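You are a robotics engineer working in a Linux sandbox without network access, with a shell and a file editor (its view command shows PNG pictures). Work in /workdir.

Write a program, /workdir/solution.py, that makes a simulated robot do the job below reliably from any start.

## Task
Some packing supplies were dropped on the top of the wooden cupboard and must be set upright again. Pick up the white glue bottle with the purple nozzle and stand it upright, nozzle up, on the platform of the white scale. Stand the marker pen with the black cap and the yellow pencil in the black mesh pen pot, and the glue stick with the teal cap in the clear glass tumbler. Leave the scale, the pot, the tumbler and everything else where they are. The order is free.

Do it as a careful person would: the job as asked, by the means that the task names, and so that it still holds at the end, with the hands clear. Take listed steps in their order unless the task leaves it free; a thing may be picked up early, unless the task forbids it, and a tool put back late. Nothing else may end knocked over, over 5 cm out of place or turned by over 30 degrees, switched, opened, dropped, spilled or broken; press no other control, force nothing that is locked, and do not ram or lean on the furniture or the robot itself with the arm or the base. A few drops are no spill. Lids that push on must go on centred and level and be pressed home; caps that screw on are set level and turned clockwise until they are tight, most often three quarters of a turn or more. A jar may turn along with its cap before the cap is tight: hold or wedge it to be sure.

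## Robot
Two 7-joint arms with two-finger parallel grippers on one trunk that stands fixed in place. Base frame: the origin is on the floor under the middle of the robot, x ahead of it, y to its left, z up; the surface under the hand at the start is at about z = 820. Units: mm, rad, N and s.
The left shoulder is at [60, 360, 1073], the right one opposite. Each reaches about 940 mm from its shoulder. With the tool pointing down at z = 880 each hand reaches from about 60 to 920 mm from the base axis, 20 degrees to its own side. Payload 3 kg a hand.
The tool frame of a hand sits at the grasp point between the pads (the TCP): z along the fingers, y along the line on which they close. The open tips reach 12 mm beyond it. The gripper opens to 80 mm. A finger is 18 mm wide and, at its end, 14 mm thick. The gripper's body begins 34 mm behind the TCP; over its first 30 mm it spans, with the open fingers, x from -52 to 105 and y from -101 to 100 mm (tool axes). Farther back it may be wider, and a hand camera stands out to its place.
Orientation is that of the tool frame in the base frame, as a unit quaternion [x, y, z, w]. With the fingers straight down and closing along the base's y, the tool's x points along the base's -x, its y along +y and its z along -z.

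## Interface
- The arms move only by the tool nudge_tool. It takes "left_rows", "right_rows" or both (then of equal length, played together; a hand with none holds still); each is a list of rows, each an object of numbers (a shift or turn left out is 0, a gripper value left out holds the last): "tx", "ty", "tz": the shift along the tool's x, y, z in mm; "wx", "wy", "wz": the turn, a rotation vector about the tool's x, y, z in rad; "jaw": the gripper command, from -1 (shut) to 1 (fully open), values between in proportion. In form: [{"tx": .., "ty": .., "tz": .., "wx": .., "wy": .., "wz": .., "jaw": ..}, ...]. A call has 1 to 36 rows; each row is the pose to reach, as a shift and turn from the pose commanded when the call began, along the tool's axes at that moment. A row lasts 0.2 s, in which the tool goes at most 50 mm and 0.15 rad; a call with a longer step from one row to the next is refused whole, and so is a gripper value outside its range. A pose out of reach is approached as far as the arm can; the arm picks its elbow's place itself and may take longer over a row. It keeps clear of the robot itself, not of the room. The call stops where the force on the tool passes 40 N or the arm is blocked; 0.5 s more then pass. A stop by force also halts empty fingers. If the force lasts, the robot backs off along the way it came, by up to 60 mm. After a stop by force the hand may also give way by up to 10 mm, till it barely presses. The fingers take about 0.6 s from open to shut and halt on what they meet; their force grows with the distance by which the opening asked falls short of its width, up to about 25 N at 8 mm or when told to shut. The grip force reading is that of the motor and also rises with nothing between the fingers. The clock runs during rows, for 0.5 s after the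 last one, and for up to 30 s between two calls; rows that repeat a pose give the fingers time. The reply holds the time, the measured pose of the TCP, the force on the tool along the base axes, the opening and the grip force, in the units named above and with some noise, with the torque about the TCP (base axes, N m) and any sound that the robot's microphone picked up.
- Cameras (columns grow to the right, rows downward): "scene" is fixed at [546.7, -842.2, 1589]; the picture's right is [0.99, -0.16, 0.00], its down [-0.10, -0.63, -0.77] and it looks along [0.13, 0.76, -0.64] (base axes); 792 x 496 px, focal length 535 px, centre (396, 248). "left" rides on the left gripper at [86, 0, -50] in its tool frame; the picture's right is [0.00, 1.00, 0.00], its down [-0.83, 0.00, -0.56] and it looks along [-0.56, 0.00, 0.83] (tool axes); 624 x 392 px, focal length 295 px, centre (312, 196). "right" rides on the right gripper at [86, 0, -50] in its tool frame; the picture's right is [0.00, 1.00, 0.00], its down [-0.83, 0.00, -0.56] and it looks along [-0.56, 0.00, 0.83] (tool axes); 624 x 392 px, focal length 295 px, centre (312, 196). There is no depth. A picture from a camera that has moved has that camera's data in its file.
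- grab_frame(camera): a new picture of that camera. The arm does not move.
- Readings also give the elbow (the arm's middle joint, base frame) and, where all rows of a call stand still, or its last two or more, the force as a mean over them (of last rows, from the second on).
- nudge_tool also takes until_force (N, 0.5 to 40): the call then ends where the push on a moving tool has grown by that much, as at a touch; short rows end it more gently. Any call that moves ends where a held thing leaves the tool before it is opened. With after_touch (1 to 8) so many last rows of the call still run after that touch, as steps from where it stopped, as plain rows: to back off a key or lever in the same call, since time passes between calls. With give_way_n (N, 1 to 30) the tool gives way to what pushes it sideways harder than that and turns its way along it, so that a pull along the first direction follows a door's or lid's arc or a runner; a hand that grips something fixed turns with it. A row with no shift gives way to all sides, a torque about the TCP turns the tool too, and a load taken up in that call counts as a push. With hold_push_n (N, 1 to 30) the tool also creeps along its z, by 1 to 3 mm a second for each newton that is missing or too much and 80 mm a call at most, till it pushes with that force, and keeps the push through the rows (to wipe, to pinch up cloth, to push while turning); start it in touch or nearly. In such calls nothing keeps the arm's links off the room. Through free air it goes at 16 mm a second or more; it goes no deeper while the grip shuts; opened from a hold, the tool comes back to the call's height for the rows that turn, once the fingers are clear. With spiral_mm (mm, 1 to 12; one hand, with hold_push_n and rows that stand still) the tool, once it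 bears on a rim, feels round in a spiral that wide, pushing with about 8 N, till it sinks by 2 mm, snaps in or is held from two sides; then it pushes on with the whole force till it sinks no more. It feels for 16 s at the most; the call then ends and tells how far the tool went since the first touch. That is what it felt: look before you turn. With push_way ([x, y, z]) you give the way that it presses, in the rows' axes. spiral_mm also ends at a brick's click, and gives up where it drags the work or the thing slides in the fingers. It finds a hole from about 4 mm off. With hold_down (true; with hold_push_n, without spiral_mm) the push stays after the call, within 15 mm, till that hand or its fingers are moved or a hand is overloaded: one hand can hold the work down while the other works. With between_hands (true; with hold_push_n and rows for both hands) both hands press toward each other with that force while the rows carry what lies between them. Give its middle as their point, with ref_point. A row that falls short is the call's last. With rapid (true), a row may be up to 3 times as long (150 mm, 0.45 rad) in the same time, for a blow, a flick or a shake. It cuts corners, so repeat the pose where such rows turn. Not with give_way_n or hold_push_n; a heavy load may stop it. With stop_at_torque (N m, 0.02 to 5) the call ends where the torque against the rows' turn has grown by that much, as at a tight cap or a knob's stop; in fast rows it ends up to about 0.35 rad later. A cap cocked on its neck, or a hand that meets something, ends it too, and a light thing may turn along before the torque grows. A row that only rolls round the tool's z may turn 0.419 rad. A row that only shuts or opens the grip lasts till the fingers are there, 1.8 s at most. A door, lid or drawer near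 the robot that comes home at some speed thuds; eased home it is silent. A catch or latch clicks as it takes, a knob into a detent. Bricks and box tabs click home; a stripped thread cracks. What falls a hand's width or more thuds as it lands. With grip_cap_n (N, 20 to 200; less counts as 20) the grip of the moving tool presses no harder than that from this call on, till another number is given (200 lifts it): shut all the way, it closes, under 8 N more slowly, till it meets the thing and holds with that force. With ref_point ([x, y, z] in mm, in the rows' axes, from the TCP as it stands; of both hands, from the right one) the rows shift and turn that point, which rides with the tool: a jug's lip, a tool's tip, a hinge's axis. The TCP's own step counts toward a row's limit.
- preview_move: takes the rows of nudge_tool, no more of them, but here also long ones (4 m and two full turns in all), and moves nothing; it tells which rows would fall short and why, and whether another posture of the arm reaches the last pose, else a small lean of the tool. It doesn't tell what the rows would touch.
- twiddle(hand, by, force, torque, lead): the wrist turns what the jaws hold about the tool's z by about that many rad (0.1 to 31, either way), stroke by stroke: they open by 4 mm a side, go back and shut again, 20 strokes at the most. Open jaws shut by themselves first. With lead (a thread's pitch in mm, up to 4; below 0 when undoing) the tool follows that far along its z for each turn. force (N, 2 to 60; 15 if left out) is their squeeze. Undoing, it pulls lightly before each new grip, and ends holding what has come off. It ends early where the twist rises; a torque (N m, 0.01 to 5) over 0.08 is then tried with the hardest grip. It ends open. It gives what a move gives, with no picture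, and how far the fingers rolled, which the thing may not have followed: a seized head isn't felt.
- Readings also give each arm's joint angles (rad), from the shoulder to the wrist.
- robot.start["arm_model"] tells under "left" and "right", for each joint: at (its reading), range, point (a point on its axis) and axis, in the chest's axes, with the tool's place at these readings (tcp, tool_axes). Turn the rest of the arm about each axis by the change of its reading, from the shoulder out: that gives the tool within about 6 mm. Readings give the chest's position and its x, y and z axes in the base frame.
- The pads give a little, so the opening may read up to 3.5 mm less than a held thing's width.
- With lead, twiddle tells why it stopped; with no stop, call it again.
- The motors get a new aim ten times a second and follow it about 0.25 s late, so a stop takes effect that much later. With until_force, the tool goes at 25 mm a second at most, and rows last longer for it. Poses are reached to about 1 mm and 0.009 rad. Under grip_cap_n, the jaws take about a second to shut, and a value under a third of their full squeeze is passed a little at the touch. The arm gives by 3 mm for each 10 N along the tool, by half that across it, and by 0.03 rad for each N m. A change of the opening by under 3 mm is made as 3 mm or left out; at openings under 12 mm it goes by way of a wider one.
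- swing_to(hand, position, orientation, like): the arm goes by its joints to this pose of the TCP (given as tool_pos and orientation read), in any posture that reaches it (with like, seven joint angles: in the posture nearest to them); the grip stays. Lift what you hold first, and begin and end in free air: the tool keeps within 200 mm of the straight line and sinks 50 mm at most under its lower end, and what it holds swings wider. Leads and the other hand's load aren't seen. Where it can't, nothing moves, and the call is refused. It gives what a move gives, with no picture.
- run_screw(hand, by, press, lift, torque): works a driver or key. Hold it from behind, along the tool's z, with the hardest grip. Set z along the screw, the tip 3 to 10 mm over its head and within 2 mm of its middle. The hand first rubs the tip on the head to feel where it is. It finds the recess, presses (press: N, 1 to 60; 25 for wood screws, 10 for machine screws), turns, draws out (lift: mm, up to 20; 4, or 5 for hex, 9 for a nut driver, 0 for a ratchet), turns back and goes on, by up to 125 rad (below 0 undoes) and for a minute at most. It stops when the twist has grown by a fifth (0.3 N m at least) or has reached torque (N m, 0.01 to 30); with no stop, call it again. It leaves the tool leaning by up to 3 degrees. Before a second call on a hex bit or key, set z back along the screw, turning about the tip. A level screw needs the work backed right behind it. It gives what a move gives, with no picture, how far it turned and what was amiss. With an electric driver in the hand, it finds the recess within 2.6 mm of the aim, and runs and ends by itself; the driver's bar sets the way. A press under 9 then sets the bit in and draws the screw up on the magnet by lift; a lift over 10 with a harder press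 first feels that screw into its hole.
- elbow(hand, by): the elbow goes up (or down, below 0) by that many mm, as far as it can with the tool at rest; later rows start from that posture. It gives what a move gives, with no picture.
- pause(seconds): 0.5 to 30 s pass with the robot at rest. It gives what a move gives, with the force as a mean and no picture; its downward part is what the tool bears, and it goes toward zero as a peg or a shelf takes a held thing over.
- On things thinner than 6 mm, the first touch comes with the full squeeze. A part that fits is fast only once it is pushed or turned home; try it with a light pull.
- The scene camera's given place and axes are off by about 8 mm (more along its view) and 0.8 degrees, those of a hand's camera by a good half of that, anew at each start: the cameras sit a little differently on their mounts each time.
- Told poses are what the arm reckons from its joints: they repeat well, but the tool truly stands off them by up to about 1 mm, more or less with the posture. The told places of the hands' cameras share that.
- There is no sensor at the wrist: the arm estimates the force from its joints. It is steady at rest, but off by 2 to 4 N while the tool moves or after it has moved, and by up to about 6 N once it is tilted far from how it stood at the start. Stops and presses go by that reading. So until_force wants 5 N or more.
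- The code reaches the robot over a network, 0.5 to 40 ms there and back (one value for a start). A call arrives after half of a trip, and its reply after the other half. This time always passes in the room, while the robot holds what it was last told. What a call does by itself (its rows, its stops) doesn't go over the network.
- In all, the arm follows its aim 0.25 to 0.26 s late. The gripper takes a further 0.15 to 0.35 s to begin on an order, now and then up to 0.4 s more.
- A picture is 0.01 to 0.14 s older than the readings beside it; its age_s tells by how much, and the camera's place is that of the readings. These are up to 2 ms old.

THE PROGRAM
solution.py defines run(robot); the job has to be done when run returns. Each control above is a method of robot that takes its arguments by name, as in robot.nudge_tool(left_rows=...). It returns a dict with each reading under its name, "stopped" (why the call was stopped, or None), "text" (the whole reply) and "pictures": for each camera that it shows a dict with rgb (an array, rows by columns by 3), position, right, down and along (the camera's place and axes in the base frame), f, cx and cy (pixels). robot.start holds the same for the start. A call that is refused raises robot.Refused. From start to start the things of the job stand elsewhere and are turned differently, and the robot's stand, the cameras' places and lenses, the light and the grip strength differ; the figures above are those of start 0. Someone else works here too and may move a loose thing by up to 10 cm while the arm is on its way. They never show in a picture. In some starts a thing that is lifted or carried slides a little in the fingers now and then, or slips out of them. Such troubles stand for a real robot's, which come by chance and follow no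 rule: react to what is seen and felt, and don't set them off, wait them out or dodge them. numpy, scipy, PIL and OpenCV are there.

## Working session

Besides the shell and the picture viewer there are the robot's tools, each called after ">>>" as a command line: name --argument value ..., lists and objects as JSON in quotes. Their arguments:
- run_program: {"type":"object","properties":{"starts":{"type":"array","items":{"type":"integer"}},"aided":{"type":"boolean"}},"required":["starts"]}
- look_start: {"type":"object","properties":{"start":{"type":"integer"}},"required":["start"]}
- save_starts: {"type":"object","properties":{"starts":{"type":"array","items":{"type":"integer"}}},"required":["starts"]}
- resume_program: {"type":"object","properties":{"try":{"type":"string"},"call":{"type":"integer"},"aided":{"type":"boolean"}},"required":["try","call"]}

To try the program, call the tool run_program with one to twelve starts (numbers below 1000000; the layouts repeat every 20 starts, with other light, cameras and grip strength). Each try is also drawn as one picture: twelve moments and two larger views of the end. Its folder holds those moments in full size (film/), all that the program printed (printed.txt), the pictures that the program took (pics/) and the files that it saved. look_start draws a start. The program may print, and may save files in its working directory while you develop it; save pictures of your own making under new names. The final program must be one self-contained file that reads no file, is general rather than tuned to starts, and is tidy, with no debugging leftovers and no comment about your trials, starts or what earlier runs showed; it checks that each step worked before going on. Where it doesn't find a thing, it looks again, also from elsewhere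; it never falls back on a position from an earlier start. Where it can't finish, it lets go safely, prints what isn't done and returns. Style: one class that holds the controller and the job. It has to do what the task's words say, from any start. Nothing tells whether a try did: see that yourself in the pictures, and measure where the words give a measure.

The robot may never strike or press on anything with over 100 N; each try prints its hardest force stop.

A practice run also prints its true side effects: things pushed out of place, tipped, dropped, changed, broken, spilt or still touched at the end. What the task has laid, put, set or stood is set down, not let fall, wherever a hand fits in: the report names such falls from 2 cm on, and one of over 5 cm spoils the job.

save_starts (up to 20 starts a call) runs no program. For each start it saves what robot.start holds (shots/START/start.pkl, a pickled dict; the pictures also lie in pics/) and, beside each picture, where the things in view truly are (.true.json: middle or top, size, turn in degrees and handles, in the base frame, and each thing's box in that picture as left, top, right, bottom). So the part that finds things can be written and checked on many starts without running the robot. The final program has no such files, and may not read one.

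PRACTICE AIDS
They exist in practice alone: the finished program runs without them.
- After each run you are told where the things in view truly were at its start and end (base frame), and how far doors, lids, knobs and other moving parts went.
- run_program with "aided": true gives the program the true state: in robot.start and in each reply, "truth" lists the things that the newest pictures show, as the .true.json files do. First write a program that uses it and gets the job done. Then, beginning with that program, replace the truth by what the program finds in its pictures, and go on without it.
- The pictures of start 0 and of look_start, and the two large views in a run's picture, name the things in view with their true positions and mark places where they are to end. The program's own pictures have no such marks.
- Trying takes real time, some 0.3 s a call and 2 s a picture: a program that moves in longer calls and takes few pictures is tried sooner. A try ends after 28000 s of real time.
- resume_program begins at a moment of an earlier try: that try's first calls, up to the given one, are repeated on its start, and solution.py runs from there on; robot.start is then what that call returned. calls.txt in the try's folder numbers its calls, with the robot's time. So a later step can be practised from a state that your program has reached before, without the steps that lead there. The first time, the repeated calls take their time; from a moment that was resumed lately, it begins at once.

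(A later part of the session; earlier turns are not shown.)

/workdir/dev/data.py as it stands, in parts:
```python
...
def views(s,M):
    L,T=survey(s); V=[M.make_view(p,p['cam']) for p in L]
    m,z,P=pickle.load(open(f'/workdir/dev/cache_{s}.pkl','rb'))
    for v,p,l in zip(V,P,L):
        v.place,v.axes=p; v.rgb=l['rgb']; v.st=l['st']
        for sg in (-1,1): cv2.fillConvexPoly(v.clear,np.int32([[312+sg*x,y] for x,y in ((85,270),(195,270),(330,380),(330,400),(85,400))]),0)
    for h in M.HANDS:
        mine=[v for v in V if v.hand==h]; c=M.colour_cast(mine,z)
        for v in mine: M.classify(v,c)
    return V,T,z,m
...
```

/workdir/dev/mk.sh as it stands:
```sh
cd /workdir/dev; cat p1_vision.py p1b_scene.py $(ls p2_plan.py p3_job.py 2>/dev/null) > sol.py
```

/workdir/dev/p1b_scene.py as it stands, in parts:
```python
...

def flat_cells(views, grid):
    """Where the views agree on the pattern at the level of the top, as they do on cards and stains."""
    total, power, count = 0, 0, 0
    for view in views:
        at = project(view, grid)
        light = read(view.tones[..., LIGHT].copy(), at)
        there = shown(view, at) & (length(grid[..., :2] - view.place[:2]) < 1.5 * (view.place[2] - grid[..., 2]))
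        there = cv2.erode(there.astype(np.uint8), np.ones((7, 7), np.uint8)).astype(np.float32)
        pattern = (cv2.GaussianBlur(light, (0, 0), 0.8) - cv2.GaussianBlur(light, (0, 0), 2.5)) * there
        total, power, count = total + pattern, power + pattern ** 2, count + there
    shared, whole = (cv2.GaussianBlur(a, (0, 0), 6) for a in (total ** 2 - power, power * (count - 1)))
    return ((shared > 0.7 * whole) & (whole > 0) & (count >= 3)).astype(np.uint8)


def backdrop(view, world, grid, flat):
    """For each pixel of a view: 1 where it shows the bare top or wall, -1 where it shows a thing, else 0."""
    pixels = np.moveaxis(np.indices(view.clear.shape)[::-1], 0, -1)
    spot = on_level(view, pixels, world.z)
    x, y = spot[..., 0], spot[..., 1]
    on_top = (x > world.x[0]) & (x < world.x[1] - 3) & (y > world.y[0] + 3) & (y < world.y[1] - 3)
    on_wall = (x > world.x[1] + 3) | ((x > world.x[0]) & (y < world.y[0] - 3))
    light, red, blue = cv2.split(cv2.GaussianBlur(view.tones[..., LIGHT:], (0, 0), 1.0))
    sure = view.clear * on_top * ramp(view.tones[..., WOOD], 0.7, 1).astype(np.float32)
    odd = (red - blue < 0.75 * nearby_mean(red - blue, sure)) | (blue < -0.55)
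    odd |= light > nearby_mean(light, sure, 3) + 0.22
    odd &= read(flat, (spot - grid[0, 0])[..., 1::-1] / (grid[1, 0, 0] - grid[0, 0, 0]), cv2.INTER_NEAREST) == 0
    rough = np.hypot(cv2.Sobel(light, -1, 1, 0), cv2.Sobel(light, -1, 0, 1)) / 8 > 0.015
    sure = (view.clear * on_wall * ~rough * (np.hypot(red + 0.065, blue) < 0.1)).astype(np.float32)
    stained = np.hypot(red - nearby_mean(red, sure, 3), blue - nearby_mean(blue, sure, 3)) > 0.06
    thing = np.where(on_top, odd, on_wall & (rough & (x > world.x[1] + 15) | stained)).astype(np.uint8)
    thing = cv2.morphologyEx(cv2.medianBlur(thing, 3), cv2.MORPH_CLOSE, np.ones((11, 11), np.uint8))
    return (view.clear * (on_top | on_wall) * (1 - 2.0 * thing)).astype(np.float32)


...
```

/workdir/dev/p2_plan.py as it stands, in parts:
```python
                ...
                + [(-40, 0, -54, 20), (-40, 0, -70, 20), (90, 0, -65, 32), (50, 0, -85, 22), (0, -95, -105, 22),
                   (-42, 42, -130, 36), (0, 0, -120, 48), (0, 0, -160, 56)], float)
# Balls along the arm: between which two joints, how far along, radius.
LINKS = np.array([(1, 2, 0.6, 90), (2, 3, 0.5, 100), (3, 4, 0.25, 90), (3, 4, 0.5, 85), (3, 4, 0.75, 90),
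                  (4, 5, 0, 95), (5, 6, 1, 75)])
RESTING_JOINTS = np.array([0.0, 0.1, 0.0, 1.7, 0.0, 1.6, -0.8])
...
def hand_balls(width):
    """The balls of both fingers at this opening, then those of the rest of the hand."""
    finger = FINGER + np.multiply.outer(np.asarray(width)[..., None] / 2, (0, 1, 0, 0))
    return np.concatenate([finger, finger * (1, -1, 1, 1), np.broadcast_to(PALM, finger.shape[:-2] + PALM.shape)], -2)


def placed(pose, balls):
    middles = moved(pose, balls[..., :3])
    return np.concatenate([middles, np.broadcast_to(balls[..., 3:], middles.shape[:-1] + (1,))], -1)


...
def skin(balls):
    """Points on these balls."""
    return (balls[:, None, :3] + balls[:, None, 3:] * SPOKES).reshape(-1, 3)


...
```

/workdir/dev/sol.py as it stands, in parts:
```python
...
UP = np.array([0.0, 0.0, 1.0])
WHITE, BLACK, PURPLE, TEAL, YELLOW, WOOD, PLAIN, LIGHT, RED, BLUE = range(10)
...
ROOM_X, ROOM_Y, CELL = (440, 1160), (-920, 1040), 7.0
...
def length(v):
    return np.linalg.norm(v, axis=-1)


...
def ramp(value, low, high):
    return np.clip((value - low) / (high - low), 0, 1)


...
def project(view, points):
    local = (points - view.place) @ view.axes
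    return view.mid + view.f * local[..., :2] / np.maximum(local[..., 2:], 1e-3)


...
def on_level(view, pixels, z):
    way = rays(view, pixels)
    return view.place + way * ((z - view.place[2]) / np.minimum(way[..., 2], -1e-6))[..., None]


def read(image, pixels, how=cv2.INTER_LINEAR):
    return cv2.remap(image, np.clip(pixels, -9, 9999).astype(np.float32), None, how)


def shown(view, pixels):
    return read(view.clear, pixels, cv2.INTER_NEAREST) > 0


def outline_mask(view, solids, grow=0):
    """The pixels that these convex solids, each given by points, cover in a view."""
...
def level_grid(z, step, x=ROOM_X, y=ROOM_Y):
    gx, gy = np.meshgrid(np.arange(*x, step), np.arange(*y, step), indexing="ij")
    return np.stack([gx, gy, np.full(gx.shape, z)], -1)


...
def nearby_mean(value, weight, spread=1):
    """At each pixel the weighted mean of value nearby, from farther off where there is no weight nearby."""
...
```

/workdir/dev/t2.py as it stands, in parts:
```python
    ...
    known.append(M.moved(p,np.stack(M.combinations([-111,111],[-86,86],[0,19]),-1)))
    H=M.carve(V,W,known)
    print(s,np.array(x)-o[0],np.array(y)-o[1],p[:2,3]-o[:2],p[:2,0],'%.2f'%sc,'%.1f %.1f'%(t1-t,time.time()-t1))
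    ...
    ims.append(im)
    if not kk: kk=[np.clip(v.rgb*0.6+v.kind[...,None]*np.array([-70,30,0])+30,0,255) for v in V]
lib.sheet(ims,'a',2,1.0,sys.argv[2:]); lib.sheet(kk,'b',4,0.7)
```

View /workdir/view/a.png

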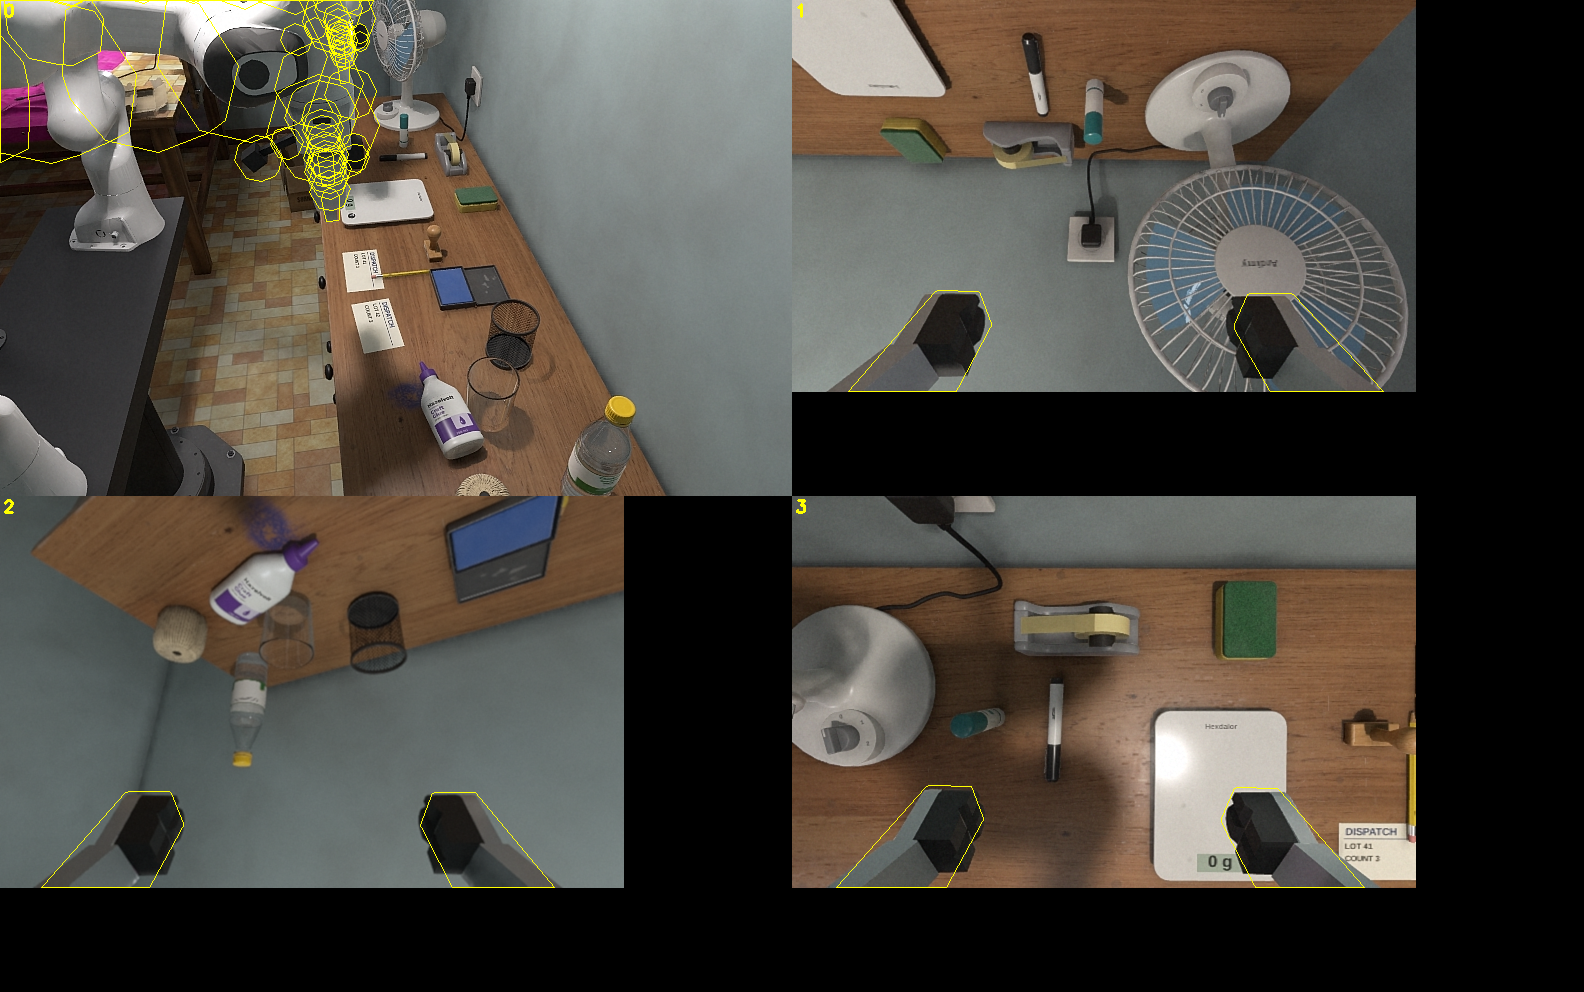

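```bash
cd /workdir/dev; python - <<'EOF'
s=open('p2_plan.py').read()
s=s.replace("(0, 0, -160, 56)], float)","(0, 0, -165, 58), (0, 0, -220, 75)], float)")
s=s.replace("""                  (4, 5, 0, 95), (5, 6, 1, 75)])""","""                  (4, 5, 0, 95)])""")
open('p2_plan.py','w').write(s)
s=open('data.py').read()
s=s.replace("""        for sg in (-1,1): cv2.fillConvexPoly(v.clear,np.int32([[312+sg*x,y] for x,y in ((85,270),(195,270),(330,380),(330,400),(85,400))]),0)
""","""        P=np.eye(4); P[:3,3]=v.st[v.hand+'_tool_pos']; P[:3,:3]=Rot.from_quat(v.st[v.hand+'_orientation']).as_matrix()
        B=M.placed(P,M.hand_balls(80.)); n=len(M.FINGER)
        v.clear[M.outline_mask(v,[M.skin(B[:n]),M.skin(B[n:2*n])],11)]=0
""")
open('data.py','w').write(s)
s=open('p1b_scene.py').read()
a=s.index('def backdrop'); 
s=s[:a]+'''def backdrop(view, world, flat):
    """For each pixel of a view: 1 where it shows the bare top or wall, -1 where it shows a thing, else 0."""
    spot = on_level(view, np.moveaxis(np.indices(view.clear.shape)[::-1], 0, -1), world.z)
    x, y = spot[..., 0], spot[..., 1]
    inset = np.minimum(world.x[1] - x, np.minimum(y - world.y[0], world.y[1] - y))
    on_top, on_wall = (x > world.x[0]) & (inset > 8), (x > world.x[0]) & (inset < -8)
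    light, red, blue = cv2.split(cv2.GaussianBlur(view.tones[..., LIGHT:], (0, 0), 1.0))
    sure = view.clear * on_top * ramp(view.tones[..., WOOD], 0.7, 1).astype(np.float32)
    odd = (red - blue < 0.75 * nearby_mean(red - blue, sure)) | (blue < -0.55)
    odd |= light - np.maximum(nearby_mean(light, sure), cv2.medianBlur(cv2.blur(light, (31, 31)), 3)) > 0.2
    odd &= read(flat, (spot[..., 1::-1] - (ROOM_Y[0], ROOM_X[0])) / 2, cv2.INTER_NEAREST) == 0
    rough = (np.abs(light - cv2.GaussianBlur(light, (0, 0), 2)) > 0.02) & (inset < -25)
    sure = (view.clear * on_wall * ~rough * (np.hypot(red + 0.065, blue) < 0.1)).astype(np.float32)
    rough |= np.hypot(red - nearby_mean(red, sure, 3), blue - nearby_mean(blue, sure, 3)) > 0.06
    thing = ((on_top & odd | on_wall & rough) & (view.clear > 0)).astype(np.uint8)
    thing = cv2.morphologyEx(cv2.medianBlur(thing, 3), cv2.MORPH_CLOSE, np.ones((13, 13), np.uint8))
    holes, _ = ndimage.label(thing == 0)
    thing |= np.bincount(holes.ravel())[holes] < 4000
    return (view.clear * ((x > world.x[0]) * (1 - 2.0 * thing))).astype(np.float32)


def carve(views, world, known):
    """The cells over the top that hold something besides the known solids: all views show a thing along them."""
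    flat = flat_cells(views, level_grid(world.z, 2.0))
    cells = level_grid(world.z, CELL)[:, :, None] + (np.arange(60)[:, None] + 0.5) * CELL * UP
    free, taken = np.zeros((2,) + cells.shape[:3], np.uint8)
    for view in views:
        kind = backdrop(view, world, flat)
        kind[(kind < 0) & outline_mask(view, known, 3)] = 0
        said = read(kind, project(view, cells.reshape(len(cells), -1, 3)), cv2.INTER_NEAREST).reshape(free.shape)
        free += said > 0
        taken += said < 0
        view.kind = kind
    held = (taken >= 2) & (free * 5 <= taken) & (cells[..., 0] < world.x[1] + 10)
    labels, _ = ndimage.label(held, np.ones((3, 3, 3)))
    rooted = np.zeros(labels.max() + 1, bool)
    rooted[labels[:, :, :2]] = True
    rooted[labels[(taken >= 4) & (free == 0)]] = True
    return held & rooted[labels] & (np.bincount(labels.ravel()) > 8)[labels]
'''
s=s.replace("(shared > 0.7 * whole)","(shared > 0.6 * whole)")
open('p1b_scene.py','w').write(s)
EOF
sh mk.sh; python t2.py 12 0 3 16 6 9 11
```

```text
0 [538. 992.] [-598.  892.] [695.5 249.5] [1. 0.] 0.92 1.4 3.1
3 [536. 992.] [-600.  892.] [696. 250.] [1. 0.] 0.91 1.8 3.2
16 [538. 994.] [-594.  896.] [698. 251.] [1. 0.] 0.91 1.5 2.9
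6 [536. 990.] [-598.  896.] [693.5 252. ] [1. 0.] 0.92 1.5 2.3
9 [538. 994.] [-600.  890.] [695.5 247.5] [1. 0.] 0.93 1.3 2.5
11 [536. 992.] [-600.  890.] [696. 250.] [1. 0.] 0.93 1.9 2.7
```

View /workdir/view/a.png

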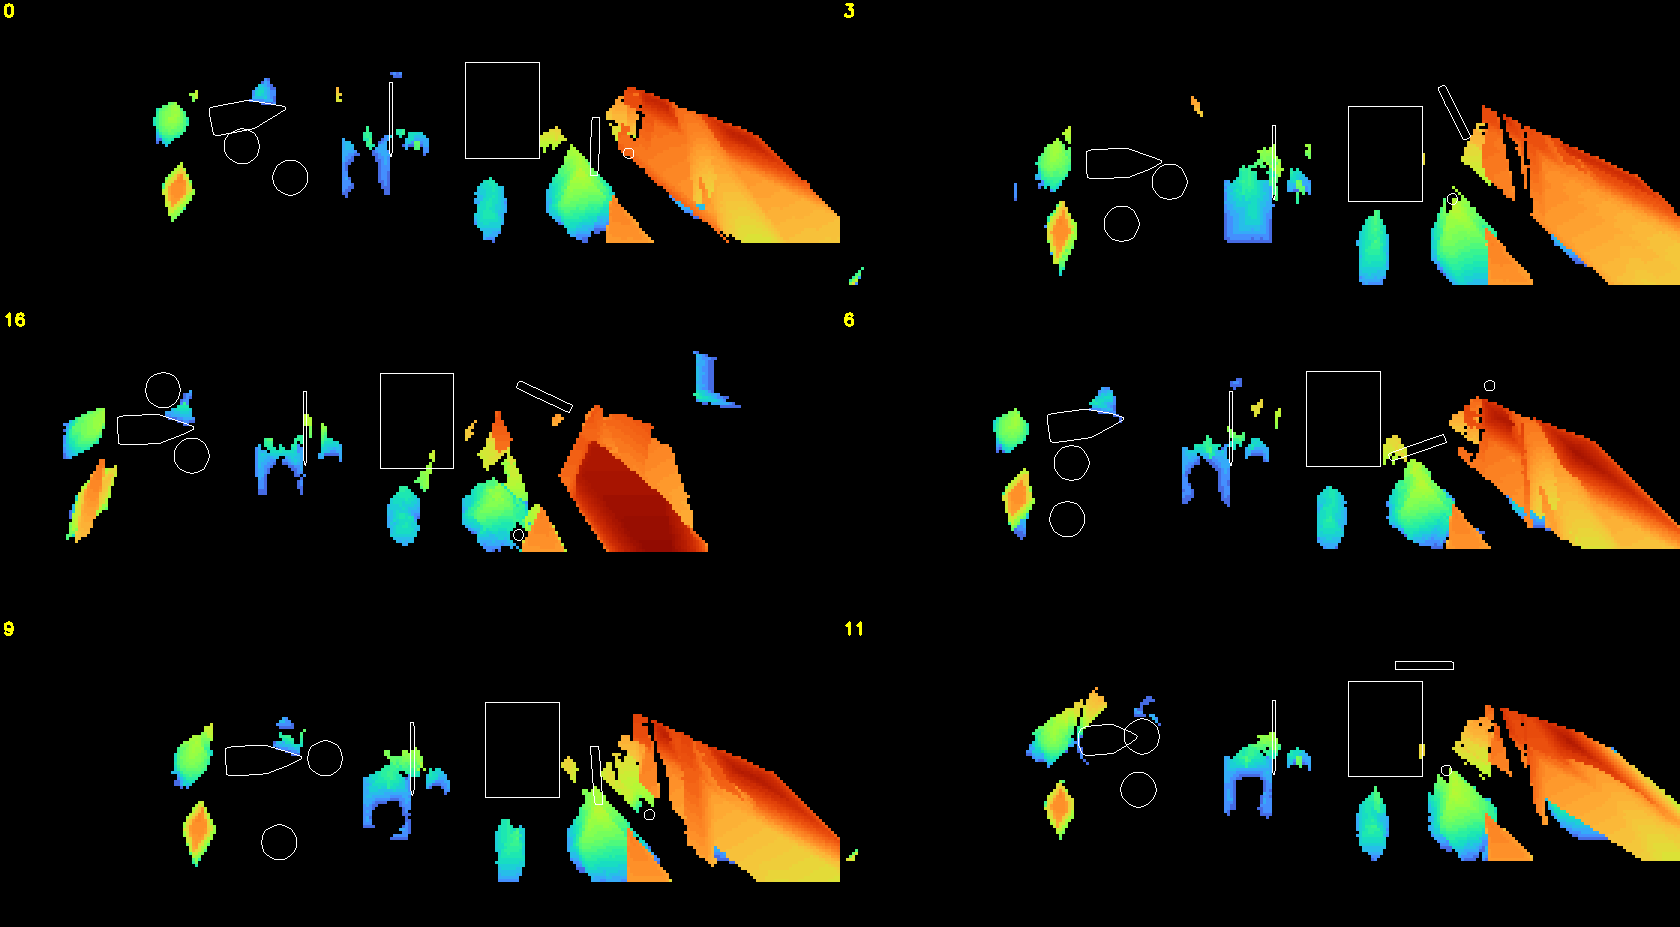

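View /workdir/view/b.png

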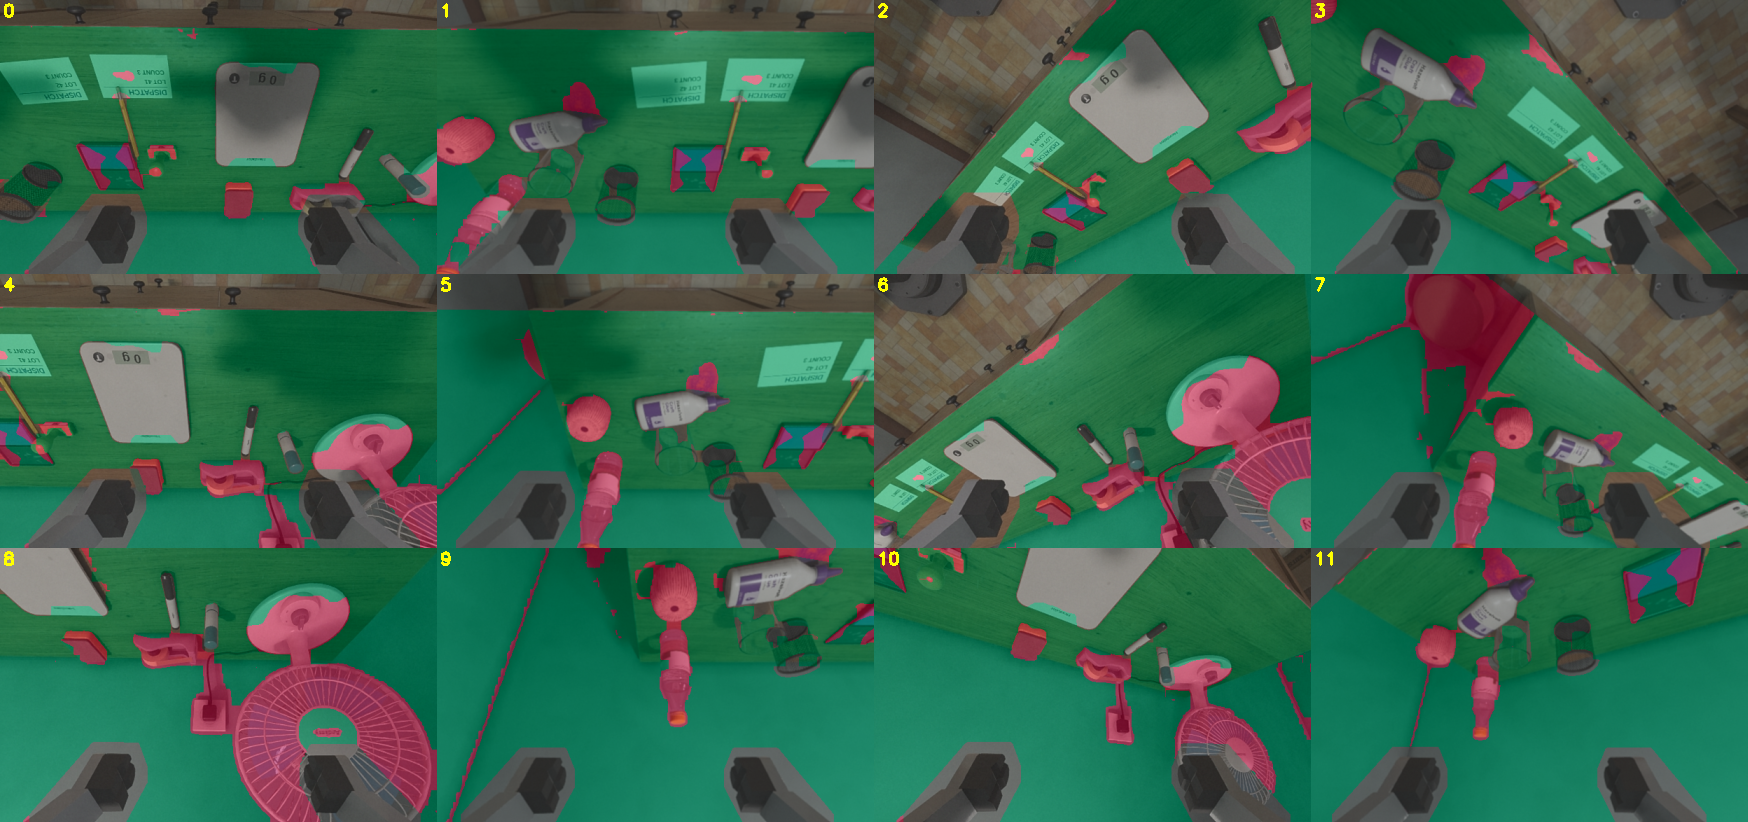

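```bash
cd /workdir/dev; python - <<'EOF'
s=open('p1b_scene.py').read()
a=s.index('def flat_cells'); 
s=s[:a]+'''def flat_cells(views, z):
    """Where the views agree on the pattern at the level of the top, as they do on cards and stains."""
    grid, total, power, count = level_grid(z, 2.0), 0, 0, 0
    for view in views:
        at = project(view, grid)
        tones = read(view.tones[..., LIGHT:], at)
        there = shown(view, at) & (length(grid[..., :2] - view.place[:2]) < 1.5 * (view.place[2] - z))
        there &= read(view.known, at, cv2.INTER_NEAREST) == 0
        there = cv2.erode(there.astype(np.uint8), np.ones((5, 5), np.uint8))[..., None].astype(np.float32)
        pattern = (cv2.GaussianBlur(tones, (0, 0), 0.8) - cv2.GaussianBlur(tones, (0, 0), 2.5)) * there
        total, power, count = total + pattern, power + pattern ** 2, count + there
    shared, whole = (cv2.GaussianBlur(a.sum(-1), (0, 0), 7) for a in (total ** 2 - power, power * (count - 1)))
    return ((shared > 0.6 * whole) & (whole > 0)).astype(np.uint8)


def nearby_median(value, sure):
    filled = np.where(sure > 0.5, value, nearby_mean(value, sure))
    low, span = filled.min(), np.ptp(filled) / 255 + 1e-6
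    return cv2.medianBlur(((filled - low) / span).astype(np.uint8), 71) * span + low


def backdrop(view, world, flat):
    """For each pixel of a view: 1 where it shows the bare top or wall, -1 where it shows a strange thing, else 0."""
    spot = on_level(view, np.moveaxis(np.indices(view.clear.shape)[::-1], 0, -1), world.z)
    x, y = spot[..., 0], spot[..., 1]
    inset = np.minimum(world.x[1] - x, np.minimum(y - world.y[0], world.y[1] - y))
    on_top, on_wall = (x > world.x[0]) & (inset > 8), (x > world.x[0]) & (inset < -8)
    light, red, blue = cv2.split(cv2.GaussianBlur(view.tones[..., LIGHT:], (0, 0), 1.0))
    sure = view.clear * on_top * ramp(view.tones[..., WOOD], 0.7, 1).astype(np.float32)
    odd = (red - blue < 0.78 * nearby_median(red - blue, sure)) | (blue < -0.55)
    odd |= light > nearby_median(light, sure) + 0.2
    odd &= read(flat, (spot[..., 1::-1] - (ROOM_Y[0], ROOM_X[0])) / 2, cv2.INTER_NEAREST) == 0
    rough = (np.abs(light - cv2.GaussianBlur(light, (0, 0), 2)) > 0.02) & (inset < -25)
    sure = (view.clear * on_wall * ~rough * (np.hypot(red + 0.065, blue) < 0.1)).astype(np.float32)
    rough |= np.hypot(red - nearby_mean(red, sure, 3), blue - nearby_mean(blue, sure, 3)) > 0.06
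    thing = cv2.medianBlur(((on_top & odd | on_wall & rough) * view.clear).astype(np.uint8), 3)
    strange = cv2.morphologyEx(thing * (1 - view.known), cv2.MORPH_CLOSE, np.ones((13, 13), np.uint8))
    holes, _ = ndimage.label(strange == 0)
    strange |= np.bincount(holes.ravel())[holes] < 3000
    return (view.clear * (x > world.x[0]) * (1.0 - 2 * strange - thing * view.known * (1 - strange))).astype(np.float32)


def carve(views, world):
    """The cells over the top that may hold a strange thing: views show one along them, and next to none shows none."""
    flat = flat_cells(views, world.z)
    cells = level_grid(world.z, CELL)[:, :, None] + (np.arange(62)[:, None] + 0.5) * CELL * UP
    free, taken = np.zeros((2,) + cells.shape[:3], np.uint8)
    for view in views:
        view.kind = backdrop(view, world, flat)
        said = read(view.kind, project(view, cells.reshape(len(cells), -1, 3)), cv2.INTER_NEAREST).reshape(free.shape)
        free += said > 0
        taken += said < 0
    held = (taken >= 2) & (free * 4 <= taken) & (cells[..., 0] < world.x[1] + 10)
    labels, _ = ndimage.label(held, np.ones((3, 3, 3)))
    rooted = np.zeros(labels.max() + 1, bool)
    rooted[labels[:, :, :2]] = True
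    rooted[labels[(taken >= 4) & (free == 0)]] = True
    held &= rooted[labels] & (np.bincount(labels.ravel()) > 8)[labels]
    for k in range(1, held.shape[2]):
        held[..., k] |= held[..., k - 1] & (free[..., k] == 0)
    return held
'''
open('p1b_scene.py','w').write(s)
s=open('t2.py').read()
s=s.replace("    H=M.carve(V,W,known)","    for v in V: v.known=M.outline_mask(v,known,3).astype(np.uint8)\n    H=M.carve(V,W)").replace("h/420","h/440")
s=s.replace("for v in V]\n","for v in V[-8:]]\n")
open('t2.py','w').write(s)
EOF
sh mk.sh; python t2.py 18 0 3 16 6 9 11
```

```text
0 [538. 994.] [-598.  892.] [695.5 249.5] [1. 0.] 0.89 2.3 5.1
3 [538. 994.] [-598.  892.] [695.5 249.5] [1. 0.] 0.89 1.7 3.9
16 [538. 994.] [-594.  896.] [698. 251.] [1. 0.] 0.87 1.6 3.9
6 [536. 992.] [-596.  896.] [693.5 251.5] [1. 0.] 0.89 1.7 3.4
9 [538. 994.] [-598.  890.] [695.5 249.5] [1. 0.] 0.89 1.5 3.6
11 [536. 992.] [-598.  890.] [696.  249.5] [1. 0.] 0.89 1.5 5.1
```

View /workdir/view/a.png

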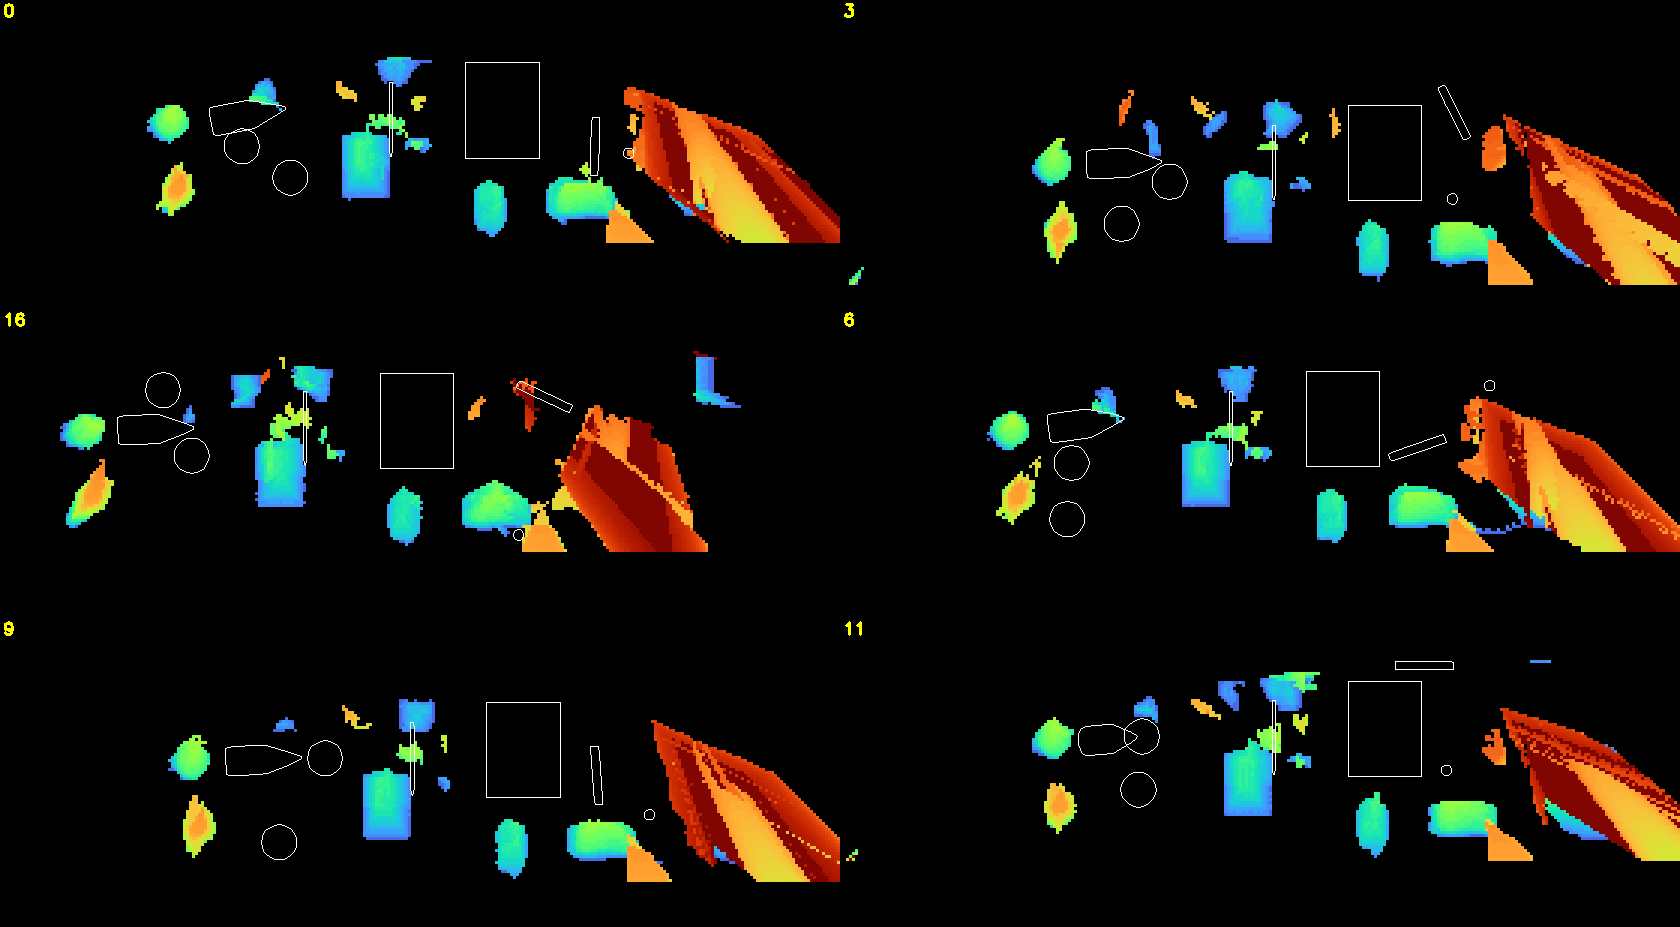

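View /workdir/view/b.png

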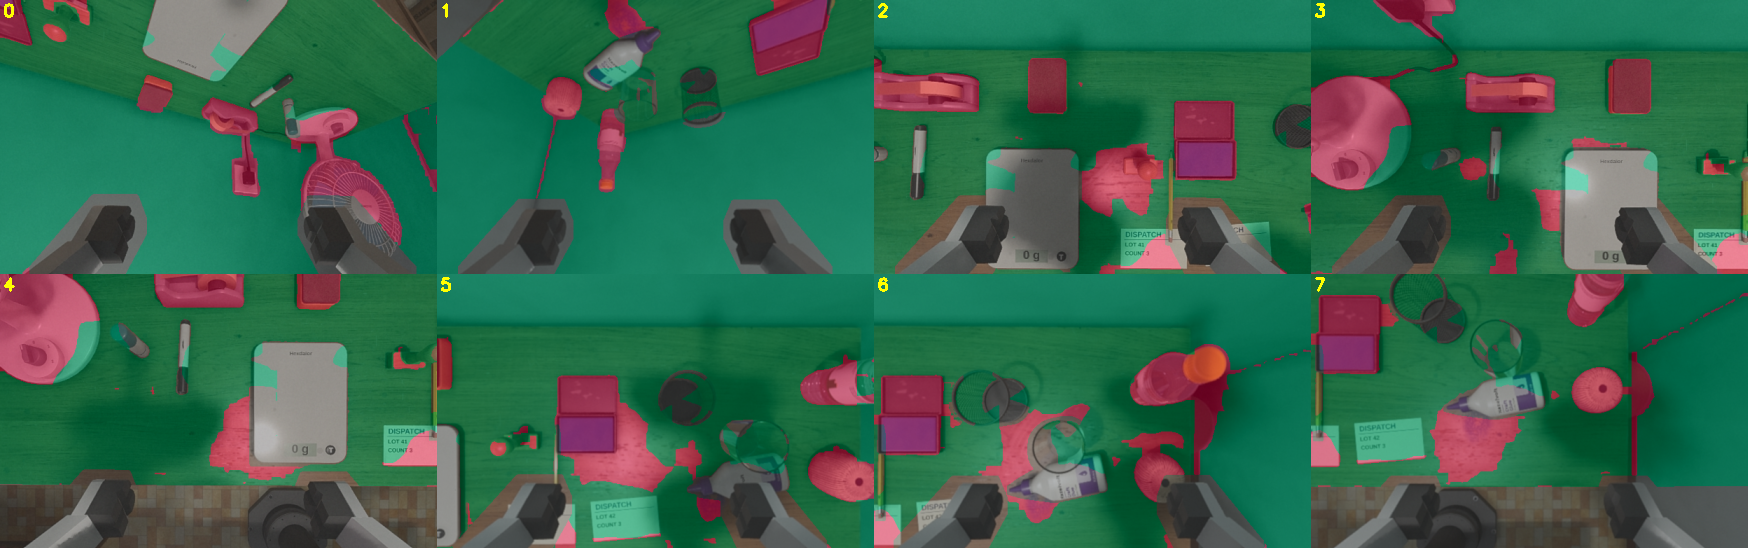

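```bash
cd /workdir/dev; python - <<'EOF'
s=open('p1b_scene.py').read()
a=s.index('def flat_cells'); b=s.index('def nearby_median')
s=s[:a]+'''def agreement(views, z):
    """Over a level grid: how well the views agree on the pattern there (1 at best)."""
    grid, total, power, count = level_grid(z, 3.0), 0, 0, 0
    for view in views:
        at = project(view, grid)
        there = read(view.clear * (1 - view.known), at, cv2.INTER_NEAREST)
        there &= length(grid[..., :2] - view.place[:2]) < 1.5 * (view.place[2] - z)
        tones, there = read(view.tones[..., LIGHT:], at), there[..., None].astype(np.float32)
        fine, broad = (cv2.GaussianBlur(tones * there, (0, 0), blur)
                       / (cv2.GaussianBlur(there, (0, 0), blur)[..., None] + 1e-3) for blur in (0.7, 2))
        pattern = (fine - broad) * there
        total, power, count = total + pattern, power + pattern ** 2, count + there
    shared, whole = (cv2.GaussianBlur(a.sum(-1), (0, 0), 7) for a in (total ** 2 - power, power * (count - 1)))
    return shared / (whole + 1e-6)


'''+s[b:]
s=s.replace("""    odd |= light > nearby_median(light, sure) + 0.2
""","""    detail = np.abs(light - cv2.GaussianBlur(light, (0, 0), 2))
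    odd |= (light > nearby_median(light, sure) + 0.2) | (detail > 0.045)
""").replace("(np.abs(light - cv2.GaussianBlur(light, (0, 0), 2)) > 0.02)","(detail > 0.02)").replace("(ROOM_Y[0], ROOM_X[0])) / 2,","(ROOM_Y[0], ROOM_X[0])) / 3,")
s=s.replace("""    flat = flat_cells(views, world.z)
""","""    level, *higher = (agreement(views, world.z + height) for height in (0.5, 12, 28))
    flat = (level > np.maximum(np.max(higher, 0) + 0.15, 0.4)).astype(np.uint8)
""")
s=s.replace("""    labels, _ = ndimage.label(held, np.ones((3, 3, 3)))
""","""    labels, _ = ndimage.label(ndimage.binary_opening(held, np.ones((2, 2, 2))))
""").replace("""    rooted[labels[(taken >= 4) & (free == 0)]] = True
    held &= rooted[labels] & (np.bincount(labels.ravel()) > 8)[labels]
""","""    rooted[labels[cells[..., 0] > world.x[1]]] = True
    held = (rooted | (np.bincount(labels.ravel()) > 600))[labels] & (labels > 0)
""").replace("rooted[labels[:, :, :2]]","rooted[labels[:, :, :4]]")
open('p1b_scene.py','w').write(s)
EOF
sh mk.sh; python t2.py 18 0 3 16 6 9 11 1 2 4 5 7 8 >/dev/null
```

```text
(no output)
```

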